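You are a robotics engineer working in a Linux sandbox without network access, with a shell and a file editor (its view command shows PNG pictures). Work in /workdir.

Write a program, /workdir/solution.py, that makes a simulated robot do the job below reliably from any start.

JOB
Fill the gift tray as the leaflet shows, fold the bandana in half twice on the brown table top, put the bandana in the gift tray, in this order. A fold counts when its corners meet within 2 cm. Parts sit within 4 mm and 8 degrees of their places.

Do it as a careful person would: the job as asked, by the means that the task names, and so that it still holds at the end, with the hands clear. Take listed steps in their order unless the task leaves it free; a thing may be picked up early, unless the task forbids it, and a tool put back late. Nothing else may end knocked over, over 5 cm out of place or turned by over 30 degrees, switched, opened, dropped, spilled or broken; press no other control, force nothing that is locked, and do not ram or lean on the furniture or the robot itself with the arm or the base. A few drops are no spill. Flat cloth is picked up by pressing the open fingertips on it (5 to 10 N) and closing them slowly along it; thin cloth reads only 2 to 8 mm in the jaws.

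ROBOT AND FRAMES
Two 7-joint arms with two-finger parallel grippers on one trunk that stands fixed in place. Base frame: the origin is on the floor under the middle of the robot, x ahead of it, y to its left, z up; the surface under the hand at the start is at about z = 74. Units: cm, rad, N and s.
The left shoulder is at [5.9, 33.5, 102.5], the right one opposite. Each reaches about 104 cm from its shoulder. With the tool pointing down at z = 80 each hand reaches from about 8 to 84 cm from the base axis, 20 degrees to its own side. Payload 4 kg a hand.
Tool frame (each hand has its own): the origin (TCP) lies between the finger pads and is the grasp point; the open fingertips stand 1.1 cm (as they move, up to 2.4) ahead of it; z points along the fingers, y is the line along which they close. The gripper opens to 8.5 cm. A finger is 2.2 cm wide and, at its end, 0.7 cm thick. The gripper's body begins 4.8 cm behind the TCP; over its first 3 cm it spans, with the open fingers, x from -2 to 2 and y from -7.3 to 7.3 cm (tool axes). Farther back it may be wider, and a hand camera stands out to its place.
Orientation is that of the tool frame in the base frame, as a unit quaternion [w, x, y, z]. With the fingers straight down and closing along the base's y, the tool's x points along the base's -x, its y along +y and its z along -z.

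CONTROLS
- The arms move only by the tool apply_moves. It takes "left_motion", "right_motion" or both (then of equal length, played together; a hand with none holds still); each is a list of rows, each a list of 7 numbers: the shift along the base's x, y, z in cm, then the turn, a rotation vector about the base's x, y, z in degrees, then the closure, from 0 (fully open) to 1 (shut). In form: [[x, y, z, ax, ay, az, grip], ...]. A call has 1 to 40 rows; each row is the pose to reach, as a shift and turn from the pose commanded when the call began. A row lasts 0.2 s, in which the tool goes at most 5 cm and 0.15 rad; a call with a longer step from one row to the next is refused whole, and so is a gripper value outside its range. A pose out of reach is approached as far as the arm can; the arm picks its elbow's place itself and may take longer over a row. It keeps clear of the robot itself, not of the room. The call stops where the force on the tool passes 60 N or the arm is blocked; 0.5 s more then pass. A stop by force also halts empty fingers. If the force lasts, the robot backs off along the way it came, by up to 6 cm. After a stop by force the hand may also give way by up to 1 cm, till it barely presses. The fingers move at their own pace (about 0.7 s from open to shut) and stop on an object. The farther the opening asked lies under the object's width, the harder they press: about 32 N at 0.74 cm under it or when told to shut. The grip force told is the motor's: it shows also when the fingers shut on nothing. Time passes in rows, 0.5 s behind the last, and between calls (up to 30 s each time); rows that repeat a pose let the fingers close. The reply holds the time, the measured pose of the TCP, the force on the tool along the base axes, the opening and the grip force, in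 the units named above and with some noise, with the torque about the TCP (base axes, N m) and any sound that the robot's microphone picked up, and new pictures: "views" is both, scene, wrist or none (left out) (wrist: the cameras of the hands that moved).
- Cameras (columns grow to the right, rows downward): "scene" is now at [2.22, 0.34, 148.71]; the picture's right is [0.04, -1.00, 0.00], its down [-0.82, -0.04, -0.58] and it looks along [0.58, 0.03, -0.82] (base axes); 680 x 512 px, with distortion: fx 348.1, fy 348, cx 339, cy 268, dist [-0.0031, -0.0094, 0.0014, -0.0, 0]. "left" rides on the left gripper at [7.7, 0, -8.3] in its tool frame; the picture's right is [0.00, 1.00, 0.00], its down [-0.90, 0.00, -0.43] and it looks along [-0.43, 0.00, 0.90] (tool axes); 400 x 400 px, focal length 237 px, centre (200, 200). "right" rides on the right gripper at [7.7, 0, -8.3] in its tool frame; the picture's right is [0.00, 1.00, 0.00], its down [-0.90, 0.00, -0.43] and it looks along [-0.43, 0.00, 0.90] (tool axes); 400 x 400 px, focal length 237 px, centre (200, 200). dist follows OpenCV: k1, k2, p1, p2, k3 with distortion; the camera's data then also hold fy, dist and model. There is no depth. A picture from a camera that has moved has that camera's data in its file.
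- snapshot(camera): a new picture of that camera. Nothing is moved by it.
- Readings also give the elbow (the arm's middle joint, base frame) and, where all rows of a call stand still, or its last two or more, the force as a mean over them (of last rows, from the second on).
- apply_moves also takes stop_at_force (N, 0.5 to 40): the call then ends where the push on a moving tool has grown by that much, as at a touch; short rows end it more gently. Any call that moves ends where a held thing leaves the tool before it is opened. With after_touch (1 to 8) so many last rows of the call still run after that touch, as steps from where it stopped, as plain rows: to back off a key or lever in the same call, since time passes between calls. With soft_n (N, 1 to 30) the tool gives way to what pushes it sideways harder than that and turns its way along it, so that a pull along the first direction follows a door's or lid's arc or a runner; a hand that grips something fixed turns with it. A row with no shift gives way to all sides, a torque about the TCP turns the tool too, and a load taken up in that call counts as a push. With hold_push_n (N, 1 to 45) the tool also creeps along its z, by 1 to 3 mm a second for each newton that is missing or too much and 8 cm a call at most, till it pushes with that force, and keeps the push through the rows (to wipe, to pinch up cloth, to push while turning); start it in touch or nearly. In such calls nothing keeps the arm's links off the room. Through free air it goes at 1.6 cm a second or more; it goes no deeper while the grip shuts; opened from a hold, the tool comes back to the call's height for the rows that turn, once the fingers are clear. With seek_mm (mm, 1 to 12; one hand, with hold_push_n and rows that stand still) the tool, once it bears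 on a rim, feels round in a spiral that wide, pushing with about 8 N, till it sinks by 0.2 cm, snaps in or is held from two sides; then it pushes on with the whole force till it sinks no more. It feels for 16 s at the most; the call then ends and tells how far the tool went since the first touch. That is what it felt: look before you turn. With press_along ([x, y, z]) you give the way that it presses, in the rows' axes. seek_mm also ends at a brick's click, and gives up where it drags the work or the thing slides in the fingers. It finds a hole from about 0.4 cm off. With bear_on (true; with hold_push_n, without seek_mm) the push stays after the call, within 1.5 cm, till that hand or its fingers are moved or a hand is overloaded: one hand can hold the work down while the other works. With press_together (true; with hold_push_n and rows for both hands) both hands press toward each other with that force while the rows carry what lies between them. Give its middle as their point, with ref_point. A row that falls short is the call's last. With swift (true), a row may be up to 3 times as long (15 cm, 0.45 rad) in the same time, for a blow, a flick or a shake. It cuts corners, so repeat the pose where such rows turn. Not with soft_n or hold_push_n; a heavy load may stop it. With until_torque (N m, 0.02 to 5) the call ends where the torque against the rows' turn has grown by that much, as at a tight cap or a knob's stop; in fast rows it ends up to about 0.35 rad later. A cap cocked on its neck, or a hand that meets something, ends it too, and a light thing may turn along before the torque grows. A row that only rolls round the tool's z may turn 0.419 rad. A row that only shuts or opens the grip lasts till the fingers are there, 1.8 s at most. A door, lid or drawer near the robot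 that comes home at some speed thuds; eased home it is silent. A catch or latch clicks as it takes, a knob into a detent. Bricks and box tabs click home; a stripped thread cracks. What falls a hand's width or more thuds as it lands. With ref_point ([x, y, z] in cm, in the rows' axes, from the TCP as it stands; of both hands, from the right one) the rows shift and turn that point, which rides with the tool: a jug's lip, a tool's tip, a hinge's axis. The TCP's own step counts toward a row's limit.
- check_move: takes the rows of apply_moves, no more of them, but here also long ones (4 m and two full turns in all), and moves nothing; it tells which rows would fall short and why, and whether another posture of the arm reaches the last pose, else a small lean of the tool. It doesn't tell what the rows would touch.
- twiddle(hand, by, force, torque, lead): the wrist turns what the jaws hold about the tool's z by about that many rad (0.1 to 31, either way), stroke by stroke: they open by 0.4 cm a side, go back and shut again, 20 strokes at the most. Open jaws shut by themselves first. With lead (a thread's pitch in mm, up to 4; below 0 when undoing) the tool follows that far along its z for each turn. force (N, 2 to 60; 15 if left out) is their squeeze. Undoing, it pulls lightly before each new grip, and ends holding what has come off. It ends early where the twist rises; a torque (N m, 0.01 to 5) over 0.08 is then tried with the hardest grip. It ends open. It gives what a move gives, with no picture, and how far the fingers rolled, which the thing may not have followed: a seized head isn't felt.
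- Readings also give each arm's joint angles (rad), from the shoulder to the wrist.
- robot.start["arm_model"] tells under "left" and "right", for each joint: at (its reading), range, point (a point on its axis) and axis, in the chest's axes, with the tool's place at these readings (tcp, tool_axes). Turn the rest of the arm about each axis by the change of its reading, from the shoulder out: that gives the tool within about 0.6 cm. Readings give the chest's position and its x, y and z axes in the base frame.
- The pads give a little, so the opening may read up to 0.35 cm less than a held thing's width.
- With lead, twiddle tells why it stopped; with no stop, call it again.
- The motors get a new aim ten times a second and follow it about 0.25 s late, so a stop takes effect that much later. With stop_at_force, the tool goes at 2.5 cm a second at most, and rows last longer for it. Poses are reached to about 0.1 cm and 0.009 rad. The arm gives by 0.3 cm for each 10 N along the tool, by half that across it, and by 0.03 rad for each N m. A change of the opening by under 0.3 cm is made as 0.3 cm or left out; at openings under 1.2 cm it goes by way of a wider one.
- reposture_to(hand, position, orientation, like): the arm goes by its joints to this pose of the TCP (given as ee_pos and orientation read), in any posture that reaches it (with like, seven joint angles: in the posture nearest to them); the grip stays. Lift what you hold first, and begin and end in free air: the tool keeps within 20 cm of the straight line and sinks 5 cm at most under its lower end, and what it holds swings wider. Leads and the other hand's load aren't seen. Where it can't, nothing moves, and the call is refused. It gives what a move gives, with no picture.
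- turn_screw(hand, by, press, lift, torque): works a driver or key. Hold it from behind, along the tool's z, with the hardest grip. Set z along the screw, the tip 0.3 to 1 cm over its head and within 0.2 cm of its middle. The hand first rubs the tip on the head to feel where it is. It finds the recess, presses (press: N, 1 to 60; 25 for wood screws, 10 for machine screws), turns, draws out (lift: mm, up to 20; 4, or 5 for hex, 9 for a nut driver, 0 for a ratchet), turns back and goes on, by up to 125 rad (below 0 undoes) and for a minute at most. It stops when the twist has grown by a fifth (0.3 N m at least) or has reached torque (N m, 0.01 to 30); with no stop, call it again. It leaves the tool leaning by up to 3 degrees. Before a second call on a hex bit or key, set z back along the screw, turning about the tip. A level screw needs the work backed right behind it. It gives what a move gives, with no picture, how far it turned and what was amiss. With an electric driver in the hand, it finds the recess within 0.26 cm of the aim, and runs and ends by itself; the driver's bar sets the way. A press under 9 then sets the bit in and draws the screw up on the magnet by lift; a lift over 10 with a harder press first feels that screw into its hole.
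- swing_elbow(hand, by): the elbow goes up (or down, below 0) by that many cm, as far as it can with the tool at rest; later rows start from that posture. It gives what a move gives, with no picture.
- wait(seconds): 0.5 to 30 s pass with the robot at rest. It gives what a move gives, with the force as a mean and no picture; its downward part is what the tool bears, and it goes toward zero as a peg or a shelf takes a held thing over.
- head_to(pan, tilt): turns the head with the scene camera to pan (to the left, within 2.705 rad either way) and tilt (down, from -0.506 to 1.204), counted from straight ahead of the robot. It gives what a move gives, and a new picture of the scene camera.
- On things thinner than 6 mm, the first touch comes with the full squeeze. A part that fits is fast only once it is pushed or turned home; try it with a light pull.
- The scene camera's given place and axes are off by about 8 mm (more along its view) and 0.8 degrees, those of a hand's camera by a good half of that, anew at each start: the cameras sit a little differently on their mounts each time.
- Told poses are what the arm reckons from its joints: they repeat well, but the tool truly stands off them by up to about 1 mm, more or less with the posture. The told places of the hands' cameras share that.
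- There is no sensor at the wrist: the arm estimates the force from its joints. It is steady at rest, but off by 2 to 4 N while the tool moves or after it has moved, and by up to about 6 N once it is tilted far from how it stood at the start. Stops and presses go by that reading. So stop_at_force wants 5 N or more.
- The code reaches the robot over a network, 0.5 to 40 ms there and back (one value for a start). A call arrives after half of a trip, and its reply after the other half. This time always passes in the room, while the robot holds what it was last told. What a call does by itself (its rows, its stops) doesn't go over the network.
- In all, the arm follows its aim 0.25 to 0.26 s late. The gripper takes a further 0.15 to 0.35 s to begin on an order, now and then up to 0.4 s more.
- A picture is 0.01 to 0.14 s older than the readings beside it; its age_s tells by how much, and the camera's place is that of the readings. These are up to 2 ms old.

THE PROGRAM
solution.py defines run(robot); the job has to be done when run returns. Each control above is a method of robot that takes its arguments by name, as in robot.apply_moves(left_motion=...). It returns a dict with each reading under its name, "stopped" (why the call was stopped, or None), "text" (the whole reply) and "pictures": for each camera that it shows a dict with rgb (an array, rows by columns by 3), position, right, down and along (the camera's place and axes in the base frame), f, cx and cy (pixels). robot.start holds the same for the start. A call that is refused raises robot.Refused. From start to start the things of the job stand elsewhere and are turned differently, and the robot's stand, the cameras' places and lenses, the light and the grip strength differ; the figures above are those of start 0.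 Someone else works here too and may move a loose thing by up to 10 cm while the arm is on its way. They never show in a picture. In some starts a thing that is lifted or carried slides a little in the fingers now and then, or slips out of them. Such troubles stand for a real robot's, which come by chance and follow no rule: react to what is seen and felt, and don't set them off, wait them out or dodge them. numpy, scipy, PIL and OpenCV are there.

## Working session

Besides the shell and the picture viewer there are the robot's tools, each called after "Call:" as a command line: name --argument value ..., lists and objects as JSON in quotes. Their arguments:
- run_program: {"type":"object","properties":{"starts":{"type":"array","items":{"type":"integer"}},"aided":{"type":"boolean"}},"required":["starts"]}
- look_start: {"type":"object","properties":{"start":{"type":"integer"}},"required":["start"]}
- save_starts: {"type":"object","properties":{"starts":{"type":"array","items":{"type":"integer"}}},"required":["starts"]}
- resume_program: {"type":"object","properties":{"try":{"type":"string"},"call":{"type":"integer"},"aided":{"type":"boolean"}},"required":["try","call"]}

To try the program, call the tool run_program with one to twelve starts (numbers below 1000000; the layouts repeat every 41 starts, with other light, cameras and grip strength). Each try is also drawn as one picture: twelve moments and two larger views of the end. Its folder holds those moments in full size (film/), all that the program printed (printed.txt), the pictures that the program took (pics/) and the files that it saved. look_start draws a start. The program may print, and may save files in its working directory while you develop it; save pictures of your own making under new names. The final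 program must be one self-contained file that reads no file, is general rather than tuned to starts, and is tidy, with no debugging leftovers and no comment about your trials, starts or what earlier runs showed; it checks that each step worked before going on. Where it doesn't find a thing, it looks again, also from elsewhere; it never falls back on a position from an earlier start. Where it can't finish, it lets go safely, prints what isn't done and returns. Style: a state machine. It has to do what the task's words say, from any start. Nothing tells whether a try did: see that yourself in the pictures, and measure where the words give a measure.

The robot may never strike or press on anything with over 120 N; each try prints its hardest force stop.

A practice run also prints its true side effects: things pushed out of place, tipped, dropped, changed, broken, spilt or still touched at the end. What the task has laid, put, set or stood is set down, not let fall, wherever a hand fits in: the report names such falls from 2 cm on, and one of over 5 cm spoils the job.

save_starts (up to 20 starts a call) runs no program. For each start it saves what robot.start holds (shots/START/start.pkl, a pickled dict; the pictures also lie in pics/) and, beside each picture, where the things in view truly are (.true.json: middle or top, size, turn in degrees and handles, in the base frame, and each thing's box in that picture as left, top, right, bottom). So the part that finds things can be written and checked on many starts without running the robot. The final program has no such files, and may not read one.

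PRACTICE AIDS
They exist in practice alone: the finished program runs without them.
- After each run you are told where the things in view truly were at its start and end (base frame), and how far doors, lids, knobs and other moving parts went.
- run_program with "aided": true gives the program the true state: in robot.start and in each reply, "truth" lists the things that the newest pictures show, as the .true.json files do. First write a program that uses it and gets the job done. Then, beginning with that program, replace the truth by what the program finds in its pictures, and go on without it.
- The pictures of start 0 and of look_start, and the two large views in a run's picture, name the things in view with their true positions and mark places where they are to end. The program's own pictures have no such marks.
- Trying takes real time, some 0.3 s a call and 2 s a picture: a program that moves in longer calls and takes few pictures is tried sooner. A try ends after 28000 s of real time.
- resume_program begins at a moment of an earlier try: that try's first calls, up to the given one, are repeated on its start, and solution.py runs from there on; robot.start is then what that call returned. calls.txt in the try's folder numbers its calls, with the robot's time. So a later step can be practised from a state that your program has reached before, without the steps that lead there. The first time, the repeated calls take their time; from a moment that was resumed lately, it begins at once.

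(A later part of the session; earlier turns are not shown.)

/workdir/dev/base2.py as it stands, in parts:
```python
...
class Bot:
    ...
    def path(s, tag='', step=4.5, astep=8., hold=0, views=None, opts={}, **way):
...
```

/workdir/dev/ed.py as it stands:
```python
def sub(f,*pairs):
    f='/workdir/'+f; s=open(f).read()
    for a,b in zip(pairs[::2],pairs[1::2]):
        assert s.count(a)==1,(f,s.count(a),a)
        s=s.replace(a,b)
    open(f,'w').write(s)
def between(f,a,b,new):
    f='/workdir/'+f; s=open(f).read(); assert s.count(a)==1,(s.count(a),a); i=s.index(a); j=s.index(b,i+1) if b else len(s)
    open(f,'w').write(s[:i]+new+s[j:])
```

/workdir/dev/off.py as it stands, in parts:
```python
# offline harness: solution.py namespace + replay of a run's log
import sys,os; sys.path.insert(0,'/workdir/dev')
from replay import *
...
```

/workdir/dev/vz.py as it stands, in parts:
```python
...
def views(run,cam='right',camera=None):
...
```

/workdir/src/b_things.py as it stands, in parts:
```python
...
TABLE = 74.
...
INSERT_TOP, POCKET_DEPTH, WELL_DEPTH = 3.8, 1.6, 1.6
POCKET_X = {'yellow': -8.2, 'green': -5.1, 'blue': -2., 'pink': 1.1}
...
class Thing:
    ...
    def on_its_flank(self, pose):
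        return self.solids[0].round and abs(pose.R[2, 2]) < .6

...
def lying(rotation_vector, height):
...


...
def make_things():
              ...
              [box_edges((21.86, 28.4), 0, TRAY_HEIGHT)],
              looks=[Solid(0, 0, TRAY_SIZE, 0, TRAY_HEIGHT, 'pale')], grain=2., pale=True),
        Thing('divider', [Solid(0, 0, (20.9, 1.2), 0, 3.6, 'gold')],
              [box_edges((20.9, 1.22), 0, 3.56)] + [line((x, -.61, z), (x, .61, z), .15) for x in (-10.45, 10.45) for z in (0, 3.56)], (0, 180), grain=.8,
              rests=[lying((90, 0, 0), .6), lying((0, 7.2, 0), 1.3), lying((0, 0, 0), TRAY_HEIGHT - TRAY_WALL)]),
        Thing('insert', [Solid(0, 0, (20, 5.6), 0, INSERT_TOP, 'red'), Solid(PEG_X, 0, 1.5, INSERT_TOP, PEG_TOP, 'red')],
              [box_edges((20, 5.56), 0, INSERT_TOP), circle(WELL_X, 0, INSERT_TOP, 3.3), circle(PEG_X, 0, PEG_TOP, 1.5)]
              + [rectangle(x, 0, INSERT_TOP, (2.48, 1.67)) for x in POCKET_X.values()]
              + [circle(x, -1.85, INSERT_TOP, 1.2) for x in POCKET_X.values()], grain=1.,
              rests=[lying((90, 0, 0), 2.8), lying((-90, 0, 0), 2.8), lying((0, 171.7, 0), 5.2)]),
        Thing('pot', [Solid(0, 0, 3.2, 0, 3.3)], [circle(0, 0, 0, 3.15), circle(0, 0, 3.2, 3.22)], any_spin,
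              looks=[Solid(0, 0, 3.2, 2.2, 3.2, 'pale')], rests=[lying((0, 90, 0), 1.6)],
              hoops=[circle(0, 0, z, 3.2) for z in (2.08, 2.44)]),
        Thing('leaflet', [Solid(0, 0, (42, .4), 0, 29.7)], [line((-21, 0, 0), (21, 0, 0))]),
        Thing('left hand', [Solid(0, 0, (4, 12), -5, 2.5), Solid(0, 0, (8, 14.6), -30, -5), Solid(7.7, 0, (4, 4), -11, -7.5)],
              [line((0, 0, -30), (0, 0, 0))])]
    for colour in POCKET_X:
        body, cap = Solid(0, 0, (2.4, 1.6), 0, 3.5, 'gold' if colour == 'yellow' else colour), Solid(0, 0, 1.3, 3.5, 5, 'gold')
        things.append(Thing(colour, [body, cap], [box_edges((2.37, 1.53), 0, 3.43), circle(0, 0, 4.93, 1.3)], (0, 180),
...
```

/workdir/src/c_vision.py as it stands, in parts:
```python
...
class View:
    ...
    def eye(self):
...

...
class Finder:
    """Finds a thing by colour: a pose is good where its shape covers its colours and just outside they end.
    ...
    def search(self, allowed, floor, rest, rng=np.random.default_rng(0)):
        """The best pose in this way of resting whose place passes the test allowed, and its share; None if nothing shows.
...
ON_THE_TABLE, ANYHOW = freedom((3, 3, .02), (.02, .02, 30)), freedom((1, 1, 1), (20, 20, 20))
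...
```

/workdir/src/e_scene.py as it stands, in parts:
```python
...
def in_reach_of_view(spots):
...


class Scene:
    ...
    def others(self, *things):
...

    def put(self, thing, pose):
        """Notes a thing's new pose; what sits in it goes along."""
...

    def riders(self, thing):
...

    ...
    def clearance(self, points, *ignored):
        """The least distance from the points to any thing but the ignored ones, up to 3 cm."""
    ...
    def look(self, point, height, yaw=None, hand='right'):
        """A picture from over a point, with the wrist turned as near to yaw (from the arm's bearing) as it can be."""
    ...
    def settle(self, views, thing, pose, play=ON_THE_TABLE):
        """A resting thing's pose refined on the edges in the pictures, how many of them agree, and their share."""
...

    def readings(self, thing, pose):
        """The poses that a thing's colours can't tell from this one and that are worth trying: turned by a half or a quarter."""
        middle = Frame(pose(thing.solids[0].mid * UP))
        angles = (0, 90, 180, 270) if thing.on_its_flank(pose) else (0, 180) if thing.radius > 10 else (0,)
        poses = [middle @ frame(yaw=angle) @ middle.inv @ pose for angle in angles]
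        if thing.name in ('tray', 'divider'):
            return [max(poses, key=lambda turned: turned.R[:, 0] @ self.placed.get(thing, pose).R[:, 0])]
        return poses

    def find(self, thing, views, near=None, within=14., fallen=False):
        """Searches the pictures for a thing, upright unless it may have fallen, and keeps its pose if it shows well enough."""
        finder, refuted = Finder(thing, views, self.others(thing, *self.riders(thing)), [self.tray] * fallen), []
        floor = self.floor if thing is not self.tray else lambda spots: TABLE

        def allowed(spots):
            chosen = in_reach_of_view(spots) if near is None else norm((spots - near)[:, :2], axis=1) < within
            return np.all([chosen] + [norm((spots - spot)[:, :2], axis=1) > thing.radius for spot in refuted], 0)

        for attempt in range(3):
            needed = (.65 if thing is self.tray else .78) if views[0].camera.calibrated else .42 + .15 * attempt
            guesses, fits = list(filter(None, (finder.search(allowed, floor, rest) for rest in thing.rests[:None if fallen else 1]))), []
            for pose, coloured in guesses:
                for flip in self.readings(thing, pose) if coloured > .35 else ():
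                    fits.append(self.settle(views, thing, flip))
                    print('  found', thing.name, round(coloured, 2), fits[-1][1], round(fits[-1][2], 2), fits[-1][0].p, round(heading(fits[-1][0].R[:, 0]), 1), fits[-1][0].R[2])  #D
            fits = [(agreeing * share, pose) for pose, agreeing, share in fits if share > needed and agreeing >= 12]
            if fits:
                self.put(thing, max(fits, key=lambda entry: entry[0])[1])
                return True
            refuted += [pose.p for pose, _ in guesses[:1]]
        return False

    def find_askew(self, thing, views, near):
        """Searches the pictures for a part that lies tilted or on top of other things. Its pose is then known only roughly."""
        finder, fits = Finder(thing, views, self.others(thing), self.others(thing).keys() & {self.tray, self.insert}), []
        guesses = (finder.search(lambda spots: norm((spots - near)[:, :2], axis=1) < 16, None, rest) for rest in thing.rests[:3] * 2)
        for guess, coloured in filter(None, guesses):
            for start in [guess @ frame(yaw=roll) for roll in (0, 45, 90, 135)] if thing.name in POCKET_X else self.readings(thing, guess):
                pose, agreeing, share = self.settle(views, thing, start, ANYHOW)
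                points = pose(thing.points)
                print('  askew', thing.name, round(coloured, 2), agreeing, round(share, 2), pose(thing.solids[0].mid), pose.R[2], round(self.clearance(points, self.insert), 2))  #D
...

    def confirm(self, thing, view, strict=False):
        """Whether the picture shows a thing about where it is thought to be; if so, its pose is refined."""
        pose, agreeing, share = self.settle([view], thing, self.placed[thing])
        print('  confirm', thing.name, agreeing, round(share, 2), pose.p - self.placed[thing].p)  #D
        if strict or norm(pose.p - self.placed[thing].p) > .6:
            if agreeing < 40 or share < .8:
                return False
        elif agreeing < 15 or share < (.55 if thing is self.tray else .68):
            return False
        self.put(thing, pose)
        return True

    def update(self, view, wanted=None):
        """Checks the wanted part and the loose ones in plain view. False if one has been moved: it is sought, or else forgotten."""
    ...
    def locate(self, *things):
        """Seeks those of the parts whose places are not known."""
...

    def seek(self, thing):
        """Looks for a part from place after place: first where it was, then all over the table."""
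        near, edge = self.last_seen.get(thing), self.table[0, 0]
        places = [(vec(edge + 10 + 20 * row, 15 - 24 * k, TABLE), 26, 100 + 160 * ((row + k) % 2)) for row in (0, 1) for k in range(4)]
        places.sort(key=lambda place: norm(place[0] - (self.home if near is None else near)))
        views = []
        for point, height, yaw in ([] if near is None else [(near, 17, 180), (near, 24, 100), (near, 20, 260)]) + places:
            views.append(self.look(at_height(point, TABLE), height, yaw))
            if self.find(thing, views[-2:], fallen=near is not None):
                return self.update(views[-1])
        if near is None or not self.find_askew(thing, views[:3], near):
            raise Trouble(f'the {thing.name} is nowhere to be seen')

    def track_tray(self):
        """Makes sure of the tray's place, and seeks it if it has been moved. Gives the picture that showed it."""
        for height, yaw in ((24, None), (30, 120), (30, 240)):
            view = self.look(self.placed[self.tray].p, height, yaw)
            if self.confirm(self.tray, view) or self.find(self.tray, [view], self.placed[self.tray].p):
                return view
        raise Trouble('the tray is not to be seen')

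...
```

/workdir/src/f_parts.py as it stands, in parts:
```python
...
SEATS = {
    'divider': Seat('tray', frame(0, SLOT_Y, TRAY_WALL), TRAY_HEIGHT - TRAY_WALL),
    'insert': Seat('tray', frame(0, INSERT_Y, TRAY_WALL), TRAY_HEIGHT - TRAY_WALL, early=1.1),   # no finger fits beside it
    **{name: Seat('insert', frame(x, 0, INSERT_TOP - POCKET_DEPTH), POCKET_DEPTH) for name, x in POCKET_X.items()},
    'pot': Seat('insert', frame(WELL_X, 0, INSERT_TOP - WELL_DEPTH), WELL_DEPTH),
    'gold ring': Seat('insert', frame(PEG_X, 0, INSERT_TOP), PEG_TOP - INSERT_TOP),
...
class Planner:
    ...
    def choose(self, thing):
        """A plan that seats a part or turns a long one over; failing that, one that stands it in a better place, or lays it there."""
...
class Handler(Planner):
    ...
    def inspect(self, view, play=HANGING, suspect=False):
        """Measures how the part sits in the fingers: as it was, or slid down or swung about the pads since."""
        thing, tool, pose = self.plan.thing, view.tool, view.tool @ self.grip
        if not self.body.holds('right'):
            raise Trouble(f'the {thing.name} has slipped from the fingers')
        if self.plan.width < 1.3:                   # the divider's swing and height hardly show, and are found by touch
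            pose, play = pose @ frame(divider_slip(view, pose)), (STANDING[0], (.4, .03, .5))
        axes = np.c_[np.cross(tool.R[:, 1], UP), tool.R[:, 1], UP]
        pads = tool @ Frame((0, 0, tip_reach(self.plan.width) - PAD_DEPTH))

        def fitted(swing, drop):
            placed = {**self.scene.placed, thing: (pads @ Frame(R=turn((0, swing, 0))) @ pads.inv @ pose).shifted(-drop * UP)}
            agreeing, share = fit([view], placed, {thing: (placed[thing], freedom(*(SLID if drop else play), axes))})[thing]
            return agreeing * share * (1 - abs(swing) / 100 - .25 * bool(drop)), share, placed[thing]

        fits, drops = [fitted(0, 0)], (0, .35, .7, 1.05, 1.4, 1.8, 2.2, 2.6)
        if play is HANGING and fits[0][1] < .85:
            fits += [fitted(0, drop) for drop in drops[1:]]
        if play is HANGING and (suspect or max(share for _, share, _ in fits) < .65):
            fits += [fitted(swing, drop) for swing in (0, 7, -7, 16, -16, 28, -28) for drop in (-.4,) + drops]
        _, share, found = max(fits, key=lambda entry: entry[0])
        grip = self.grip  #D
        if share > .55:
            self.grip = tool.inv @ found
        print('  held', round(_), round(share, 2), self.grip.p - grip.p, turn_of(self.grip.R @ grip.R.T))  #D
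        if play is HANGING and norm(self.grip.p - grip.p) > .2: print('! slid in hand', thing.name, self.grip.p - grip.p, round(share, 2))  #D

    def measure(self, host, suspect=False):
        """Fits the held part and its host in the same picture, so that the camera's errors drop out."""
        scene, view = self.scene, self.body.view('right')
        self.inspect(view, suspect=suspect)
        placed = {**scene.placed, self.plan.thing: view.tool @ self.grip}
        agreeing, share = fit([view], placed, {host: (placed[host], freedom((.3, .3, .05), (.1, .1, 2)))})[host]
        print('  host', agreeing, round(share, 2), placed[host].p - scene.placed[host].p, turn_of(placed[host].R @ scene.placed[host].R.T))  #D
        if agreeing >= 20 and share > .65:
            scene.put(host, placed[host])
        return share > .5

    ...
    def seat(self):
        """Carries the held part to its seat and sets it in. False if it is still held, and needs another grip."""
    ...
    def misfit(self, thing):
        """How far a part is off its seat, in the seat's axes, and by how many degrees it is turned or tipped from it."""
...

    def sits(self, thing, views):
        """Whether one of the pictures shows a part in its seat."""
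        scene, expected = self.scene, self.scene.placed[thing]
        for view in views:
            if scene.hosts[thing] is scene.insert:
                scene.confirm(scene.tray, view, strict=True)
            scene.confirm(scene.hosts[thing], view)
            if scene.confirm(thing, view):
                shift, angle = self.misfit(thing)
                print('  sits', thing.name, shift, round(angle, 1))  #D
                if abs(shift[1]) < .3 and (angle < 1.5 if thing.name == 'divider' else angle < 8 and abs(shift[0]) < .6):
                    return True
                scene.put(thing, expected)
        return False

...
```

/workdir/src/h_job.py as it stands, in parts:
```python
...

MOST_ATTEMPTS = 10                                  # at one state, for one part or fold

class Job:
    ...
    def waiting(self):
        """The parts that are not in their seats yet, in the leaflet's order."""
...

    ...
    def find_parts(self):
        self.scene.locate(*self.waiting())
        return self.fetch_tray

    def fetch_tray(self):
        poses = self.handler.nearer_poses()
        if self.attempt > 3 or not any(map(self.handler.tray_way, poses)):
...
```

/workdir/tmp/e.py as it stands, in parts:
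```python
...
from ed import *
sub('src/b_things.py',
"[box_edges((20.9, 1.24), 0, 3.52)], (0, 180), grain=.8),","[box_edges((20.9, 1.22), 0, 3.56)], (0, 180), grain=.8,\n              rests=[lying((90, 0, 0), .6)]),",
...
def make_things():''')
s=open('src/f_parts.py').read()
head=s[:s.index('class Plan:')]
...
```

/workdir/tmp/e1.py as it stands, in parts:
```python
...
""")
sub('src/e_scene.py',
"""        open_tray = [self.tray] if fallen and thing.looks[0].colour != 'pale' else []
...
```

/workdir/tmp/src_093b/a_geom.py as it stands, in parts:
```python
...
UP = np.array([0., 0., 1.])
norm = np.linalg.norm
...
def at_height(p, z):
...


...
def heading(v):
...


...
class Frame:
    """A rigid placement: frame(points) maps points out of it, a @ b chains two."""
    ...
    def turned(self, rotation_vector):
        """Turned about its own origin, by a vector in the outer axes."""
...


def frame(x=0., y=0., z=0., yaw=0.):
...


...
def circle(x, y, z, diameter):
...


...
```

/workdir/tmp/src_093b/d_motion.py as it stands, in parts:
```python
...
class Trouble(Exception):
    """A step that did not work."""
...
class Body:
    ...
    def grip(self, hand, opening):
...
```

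View /workdir/tmp/m.png

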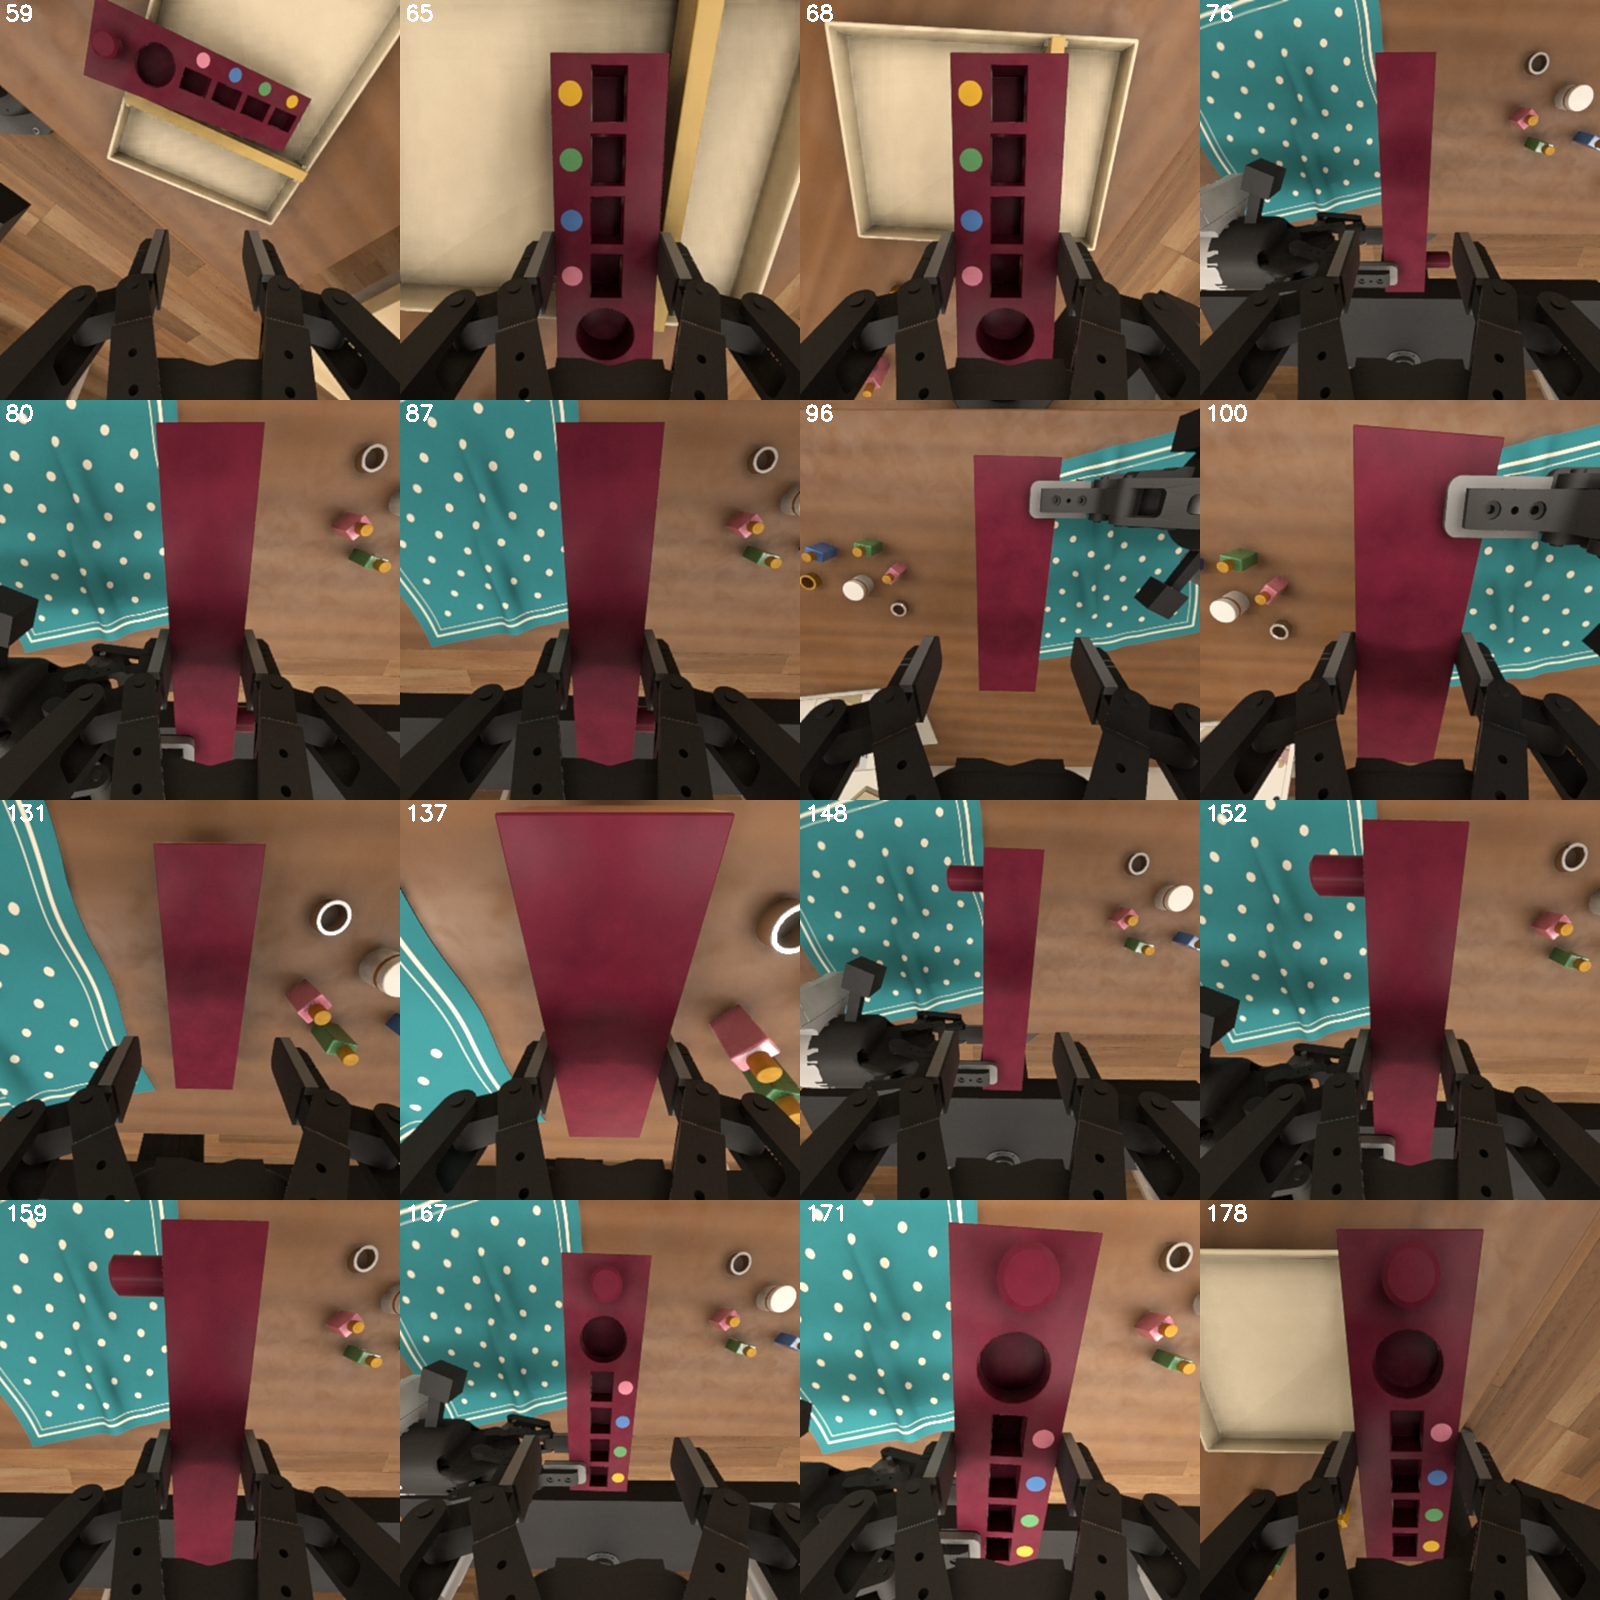

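```bash
cd /workdir && sed -n '/STATE seat_part insert 0/,/STATE take_part yellow 0/p' runs/124_start225/calls.log | grep -vE '^(  File|    |Traceback)' | cut -c1-140 | awk '/^  found/{ if ($5>.7) print; next } /^[0-9]+ (apply|repos)/{next} {print}' | head -230
```

```text
STATE seat_part insert 0
seat_part: the right hand was stopped: stopped in row 14 (right hand): the held thing left the tool; the commanded pose is now the measured 
! seat_part insert the right hand was stopped: stopped in row 14 (right hand): the held thing left the tool; 
<run_path>.Trouble: the right hand was stopped: stopped in row 14 (right hand): the held thing left the tool; the commanded pose is now the 
STATE recover insert 0
51 snaps t0.0 r189 camera=right 
  confirm tray 75 0.91 [-0.05  0.02 -0.  ]
STATE find_parts insert 0
53 snaps t0.0 r193 camera=right 
55 snaps t0.0 r202 camera=right 
58 snaps t0.0 r217 camera=right 
61 snaps t0.0 r230 camera=right 
63 snaps t0.0 r243 camera=right 
65 snaps t0.0 r254 camera=right 
68 snaps t0.0 r270 camera=right 
  found insert 0.93 106 0.79 [ 51.57 -24.95  79.2 ] 25.7 [-0.14  0.   -0.99]
STATE fetch_tray insert 0
STATE next_part insert 0
STATE take_part insert 1
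  plan insert -1.9 [-0.1   0.   -0.38] lean [6.04 2.9 ] [6.04 2.9 ] yaw 206 206
70 snaps t0.0 r280 camera=right 
  confirm insert 61 0.68 [0.08 0.05 0.  ]
! lost insert
  confirm pink 80 0.93 [-0.    0.15 -0.  ]
STATE take_part insert 2
72 snaps t0.0 r292 camera=right 
  found insert 0.93 141 0.72 [ 51.65 -23.59  76.8 ] -153.6 [ 0. -1.  0.]
74 snaps t0.0 r302 camera=right 
77 snaps t0.0 r315 camera=right 
79 snaps t0.0 r326 camera=right 
81 snaps t0.0 r339 camera=right 
83 snaps t0.0 r352 camera=right 
86 snaps t0.0 r364 camera=right 
  found insert 0.88 165 0.81 [ 51.57 -24.9   79.19] 25.7 [-0.14 -0.   -0.99]
  plan insert -1.9 [-0.1   0.   -0.38] lean [6.04 2.91] [6.04 2.91] yaw 206 206
88 snaps t0.0 r376 camera=right 
  confirm insert 60 0.67 [ 0.04 -0.03  0.  ]
! lost insert
  confirm pink 87 1.0 [-0.01 -0.07 -0.  ]
STATE take_part insert 3
90 snaps t0.0 r384 camera=right 
92 snaps t0.0 r397 camera=right 
94 snaps t0.0 r412 camera=right 
96 snaps t0.0 r422 camera=right 
98 snaps t0.0 r442 camera=right 
100 snaps t0.0 r459 camera=right 
103 snaps t0.0 r475 camera=right 
106 snaps t0.0 r495 camera=right 
108 snaps t0.0 r517 camera=right 
  found insert 0.79 52 0.81 [ 51.75 -26.02  76.8 ] -2.7 [ 0. -1. -0.]
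  plan insert -2.8 [ 0.  -3.5  1.9] lean [ 0. -0.] [ 0. -0.] yaw 177 177
110 snaps t0.0 r531 camera=right 
  confirm insert 15 0.12 [-0.14 -0.15  0.  ]
! lost insert
STATE take_part insert 4
112 snaps t0.0 r540 camera=right 
  found insert 0.93 116 0.72 [ 51.51 -24.85  76.8 ] 25.9 [0. 1. 0.]
  found insert 0.94 164 0.72 [ 52.33 -24.45  76.8 ] -154.2 [-0. -1.  0.]
114 snaps t0.0 r549 camera=right 
116 snaps t0.0 r566 camera=right 
118 snaps t0.0 r580 camera=right 
120 snaps t0.0 r600 camera=right 
122 snaps t0.0 r616 camera=right 
125 snaps t0.0 r634 camera=right 
  found insert 0.93 123 0.79 [ 51.55 -24.94  79.2 ] 25.7 [-0.14 -0.   -0.99]
  plan insert -1.9 [-0.1   0.   -0.38] lean [6.04 2.91] [6.04 2.91] yaw 206 206
127 snaps t0.0 r648 camera=right 
  confirm insert 61 0.68 [0.1 0.  0. ]
! lost insert
  confirm pink 79 0.93 [ 0.02  0.01 -0.  ]
STATE take_part insert 5
129 snaps t0.0 r657 camera=right 
131 snaps t0.0 r668 camera=right 
133 snaps t0.0 r684 camera=right 
135 snaps t0.0 r698 camera=right 
137 snaps t0.0 r711 camera=right 
139 snaps t0.0 r726 camera=right 
142 snaps t0.0 r744 camera=right 
145 snaps t0.0 r761 camera=right 
147 snaps t0.0 r774 camera=right 
  found insert 0.79 49 0.78 [ 51.73 -26.    76.8 ] -2.8 [ 0. -1. -0.]
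  found insert 0.82 37 0.79 [ 51.91 -24.98  79.2 ] -2.5 [-0.14 -0.   -0.99]
  plan insert -1.9 [-0.1   0.   -0.38] lean [ 6.69 -0.3 ] [ 6.69 -0.3 ] yaw 177 177
149 snaps t0.0 r786 camera=right 
  confirm insert 14 0.16 [-0.22 -0.09 -0.  ]
! lost insert
STATE take_part insert 6
151 snaps t0.0 r793 camera=right 
153 snaps t0.0 r804 camera=right 
155 snaps t0.0 r820 camera=right 
157 snaps t0.0 r829 camera=right 
159 snaps t0.0 r844 camera=right 
161 snaps t0.0 r855 camera=right 
164 snaps t0.0 r868 camera=right 
  found insert 0.88 159 0.78 [ 51.57 -24.92  79.2 ] 25.8 [-0.14 -0.   -0.99]
167 snaps t0.0 r893 camera=right 
169 snaps t0.0 r916 camera=right 
  found insert 0.77 40 0.71 [ 53.04 -28.16  76.8 ] 28.0 [-0. -1. -0.]
  found insert 0.82 37 0.77 [ 51.9  -24.93  79.2 ] -3.0 [-0.14 -0.   -0.99]
171 snaps t0.0 r929 camera=right 
173 snaps t0.0 r937 camera=right 
  askew insert 0.91 507 0.5 [ 51.73 -25.38  78.23] [0.15 0.32 0.94] 0.03
  askew insert 0.91 265 0.24 [ 51.65 -25.27  78.23] [0.2  0.48 0.85] -0.19
  askew insert 0.89 330 0.95 [ 51.74 -25.37  78.21] [ 0.16 -0.32 -0.93] 0.03
  askew insert 0.89 174 0.42 [ 51.41 -25.51  78.29] [ 0.03 -0.58 -0.81] -0.2
  askew insert 0.85 178 0.44 [ 51.74 -25.13  78.78] [ 0.18 -0.71 -0.68] -0.09
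  askew insert 0.85 116 0.26 [ 51.66 -25.18  79.05] [ 0.13 -0.64 -0.76] -0.2
  askew insert 0.94 507 0.5 [ 51.73 -25.38  78.23] [0.15 0.32 0.94] 0.03
  askew insert 0.94 221 0.21 [ 51.72 -25.42  78.41] [0.12 0.29 0.95] -0.16
  askew insert 0.9 505 0.5 [ 51.73 -25.38  78.23] [0.15 0.32 0.94] 0.03
  askew insert 0.9 288 0.27 [ 51.66 -25.51  78.46] [0.11 0.44 0.89] -0.19
  askew insert 0.84 976 0.97 [ 51.73 -25.38  78.24] [-0.16 -0.32  0.93] 0.05
  askew insert 0.84 266 0.25 [ 51.67 -25.41  79.6 ] [-0.12 -0.71  0.7 ] -0.15
! askew insert [ 51.73 -25.38  78.24] [-0.16 -0.32  0.93]
  plan insert 8.6 [0.   0.   4.75] lean [  0.36 -20.86] [0. 0.] yaw 207 240
175 snaps t0.0 r961 camera=right 
  take [ 0.05  0.09 -0.01] width 5.52 10.7
179 snaps t0.0 r966 camera=right 
  held 170 0.84 [-0.04  0.09  0.03] [ 0.17 -0.04  0.17]
STATE set_part_down insert 0
182 snaps t0.0 r970 camera=right 
  held 174 0.85 [-0.02  0.   -0.  ] [-0.08 -0.14  0.03]
! set down insert [52. -8. 74.] -0.03
STATE take_part insert 7
  plan insert 1.2 [0.   0.   4.75] lean [0. 0.] [0.02 0.03] yaw 240 181
188 snaps t0.0 r987 camera=right 
  confirm insert 298 0.95 [-0.04 -0.01  0.  ]
  confirm blue 67 0.82 [-0.02  0.   -0.  ]
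  confirm silver ring 51 1.0 [-0.03  0.01 -0.  ]
  take [-0.08  0.07 -0.01] width 5.52 10.2
192 snaps t0.0 r993 camera=right 
  held 198 0.91 [-0.07  0.03  0.02] [-0.05 -0.24 -0.02]
STATE seat_part insert 1
195 snaps t0.0 r1000 camera=right 
  held 168 0.83 [0.07 0.06 0.  ] [0.04 0.39 0.1 ]
  host 7 1.0 [-0.04 -0.   -0.  ] [ 0.   -0.    0.12]
  seat insert -0.01 [-0.4, -0.7, -0.8]
STATE check_part insert 0
202 snaps t0.0 r1020 camera=right 
  confirm tray 42 1.0 [-0.05  0.03 -0.  ]
  confirm insert 295 0.94 [0.02 0.06 0.02]
  sits insert [0.02 0.06 0.02] 0.1
STATE next_part insert 1
STATE take_part yellow 0
```

```bash
cd /workdir && cat > tmp/e2.py <<'E'
import sys; sys.path.insert(0,'/workdir/dev')
from ed import *
sub('src/b_things.py',
"""              + [circle(x, -1.85, INSERT_TOP, 1.2) for x in POCKET_X.values()], grain=1.,
              rests=[lying((90, 0, 0), 2.8), lying((-90, 0, 0), 2.8), lying((0, 171.7, 0), 5.2)]),
""","""              + [circle(x, -1.85, INSERT_TOP, 1.2) for x in POCKET_X.values()], grain=1., rests=[lying((90, 0, 0), 2.8)]),
""")
between('src/e_scene.py','    def readings(self','    def confirm(self','''    def readings(self, thing, pose):
        """The poses that a thing's colours can't tell from this one and that are worth trying: turned by a half or a quarter."""
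        middle = Frame(pose(thing.solids[0].mid * UP))
        angles = (0, 90, 180, 270) if thing.on_its_flank(pose) else (0, 180) if thing.radius > 10 else (0,)
        poses = [middle @ frame(yaw=angle) @ middle.inv @ pose for angle in angles]
        if thing.name in ('tray', 'divider'):
            return [max(poses, key=lambda turned: turned.R[:, 0] @ self.placed.get(thing, pose).R[:, 0])]
        return poses

    def guises(self, thing, pose):
        """The same for a part that may lie anyhow: the insert's box any way round, a miniature rolled about its cap."""
        middle = Frame(thing.solids[0].mid)
        if thing is self.insert:
            return [pose @ middle.turned(flip) @ middle.inv for flip in 180 * np.eye(4)[:, :3]]
        return [pose @ frame(yaw=roll) for roll in (0, 45, 90, 135)] if thing.name in POCKET_X else self.readings(thing, pose)

    def find(self, thing, views, near=None, within=14., fallen=False):
        """Searches the pictures for a thing, upright unless it may have fallen, and keeps its pose if it shows well enough."""
        finder, refuted = Finder(thing, views, self.others(thing, *self.riders(thing)), [self.tray] * fallen), []
        floor = self.floor if thing is not self.tray else lambda spots: TABLE
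        rests = thing.rests if fallen and thing is not self.insert else thing.rests[:1]     # the insert's plain faces are too much alike

        def allowed(spots):
            chosen = in_reach_of_view(spots) if near is None else norm((spots - near)[:, :2], axis=1) < within
            return np.all([chosen] + [norm((spots - spot)[:, :2], axis=1) > thing.radius for spot in refuted], 0)

        for attempt in range(3):
            needed = (.65 if thing is self.tray else .78) if views[0].camera.calibrated else .42 + .15 * attempt
            guesses, fits = list(filter(None, (finder.search(allowed, floor, rest) for rest in rests))), []
            for pose, coloured in guesses:
                for flip in self.readings(thing, pose) if coloured > .35 else ():
                    fits.append(self.settle(views, thing, flip))
                    print('  found', thing.name, round(coloured, 2), fits[-1][1], round(fits[-1][2], 2), fits[-1][0].p, round(heading(fits[-1][0].R[:, 0]), 1), fits[-1][0].R[2])  #D
            fits = [(agreeing * share, pose) for pose, agreeing, share in fits if share > needed and agreeing >= 12]
            if fits:
                self.put(thing, max(fits, key=lambda entry: entry[0])[1])
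                return True
            refuted += [pose.p for pose, _ in guesses[:1]]
        return False

    def find_askew(self, thing, views, near, needed):
        """Searches the pictures for a part that lies tilted or on top of other things. Its pose is then known only roughly."""
        finder, fits = Finder(thing, views, self.others(thing), self.others(thing).keys() & {self.tray, self.insert}), [(0, 0, None)]
        guesses = (finder.search(lambda spots: norm((spots - near)[:, :2], axis=1) < 16, None, rest) for rest in thing.rests[:3] * 2)
        for guess, coloured in filter(None, guesses):
            for start in self.guises(thing, guess) if coloured > .5 else ():
                pose, agreeing, share = self.settle(views, thing, start, ANYHOW)
                points = pose(thing.points)
                print('  askew', thing.name, round(coloured, 2), agreeing, round(share, 2), pose(thing.solids[0].mid), pose.R[2], round(self.clearance(points, self.insert), 2))  #D
                if points[:, 2].min() > TABLE - .5 and self.clearance(points, self.insert) > -.45 and share > .55:
                    fits.append((agreeing * share ** 2 * coloured, share, pose))
        score, share, pose = max(fits, key=lambda entry: entry[0])
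        if share < needed or score < 20:
            return False
        self.placed[thing], self.askew = pose, thing
        print('! askew', thing.name, pose(thing.solids[0].mid), pose.R[2], round(share, 2))  #D
        return True

''')
between('src/e_scene.py','        views = []\n        for point, height, yaw in ([]','    def track_tray','''        views, fallen = [], near is not None
        for point, height, yaw in [(near, 17, 180), (near, 24, 100), (near, 20, 260)] * fallen + places:
            views.append(self.look(at_height(point, TABLE), height, yaw))
            anyhow = fallen and (len(views) == 3 or len(views) > 3 and thing.radius > 10)
            if self.find(thing, views[-2:], fallen=fallen) or anyhow and self.find_askew(thing, views[-3:], point, .8):
                return self.update(views[-1])
        if not (fallen and self.find_askew(thing, views[:3], near, .55)):
            raise Trouble(f'the {thing.name} is nowhere to be seen')

''')
sub('src/f_parts.py',
"""        \"\"\"Measures how the part sits in the fingers: as it was, or slid down or swung about the pads since.\"\"\"
""","""        \"\"\"Measures how the part sits in the fingers: as it was, or slid down or swung about the pads since. False if it doesn't show.\"\"\"
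""",
"""self.grip.p - grip.p, round(share, 2))  #D

    def measure""","""self.grip.p - grip.p, round(share, 2))  #D
        return share > .55

    def measure""",
"""        self.inspect(view, suspect=suspect)
""","""        if not self.inspect(view, suspect=suspect) and self.plan.thing is scene.insert:       # once in, it can't be taken out again
            raise Trouble('the insert is not held the right way round')
""",
"""    def sits(self, thing, views):""","""    def has_dropped_in(self, thing):
        \"\"\"Whether a part that slipped from the fingers has come to rest in its seat; if so, that is noted.\"\"\"
        (shift, angle), seat = self.misfit(thing), SEATS[thing.name]
        if (np.abs(shift) < (.6, .3, .3)).all() and angle < 4 and self.scene.placed[thing].R[2, 2] > .99:
            self.scene.hosts[thing], self.scene.askew = self.scene.things[seat.host], None
        return thing in self.scene.hosts

    def sits(self, thing, views):""")
sub('src/h_job.py',
"""        self.scene.locate(*self.waiting())
        plan = self.handler.choose(self.part)
""","""        self.scene.locate(*self.waiting())
        if self.handler.has_dropped_in(self.part):
            return self.check_part
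        plan = self.handler.choose(self.part)
""","MOST_ATTEMPTS = 10 ","MOST_ATTEMPTS = 14 ")
E
python3 tmp/e2.py && sh dev/build.sh dev/e_job.py && grep -l "left the tool" runs/*/calls.log | while read f; do echo $f $(grep -E '^! .*left the tool' $f | awk '{print $3}' | tr '\n' ' '); done; cat dev/off.py
```

```text
runs/025_start3/calls.log
runs/111_start111/calls.log pot
runs/112_start11/calls.log green blue gold
runs/112_start16/calls.log yellow
runs/121_start229/calls.log divider
runs/121_start230/calls.log yellow silver
runs/121_start232/calls.log insert green blue
runs/124_start208/calls.log insert
runs/124_start210/calls.log gold
runs/124_start225/calls.log insert
# offline harness: solution.py namespace + replay of a run's log
import sys,os; sys.path.insert(0,'/workdir/dev')
from replay import *
os.makedirs('/workdir/tmp/rp',exist_ok=True); os.chdir('/workdir/tmp/rp')
exec(compile(open('/workdir/solution.py').read(),'/workdir/solution.py','exec'),globals())
def begin(run):
    global LOG
    LOG=Logged(Replay(run)); setup(LOG)
```

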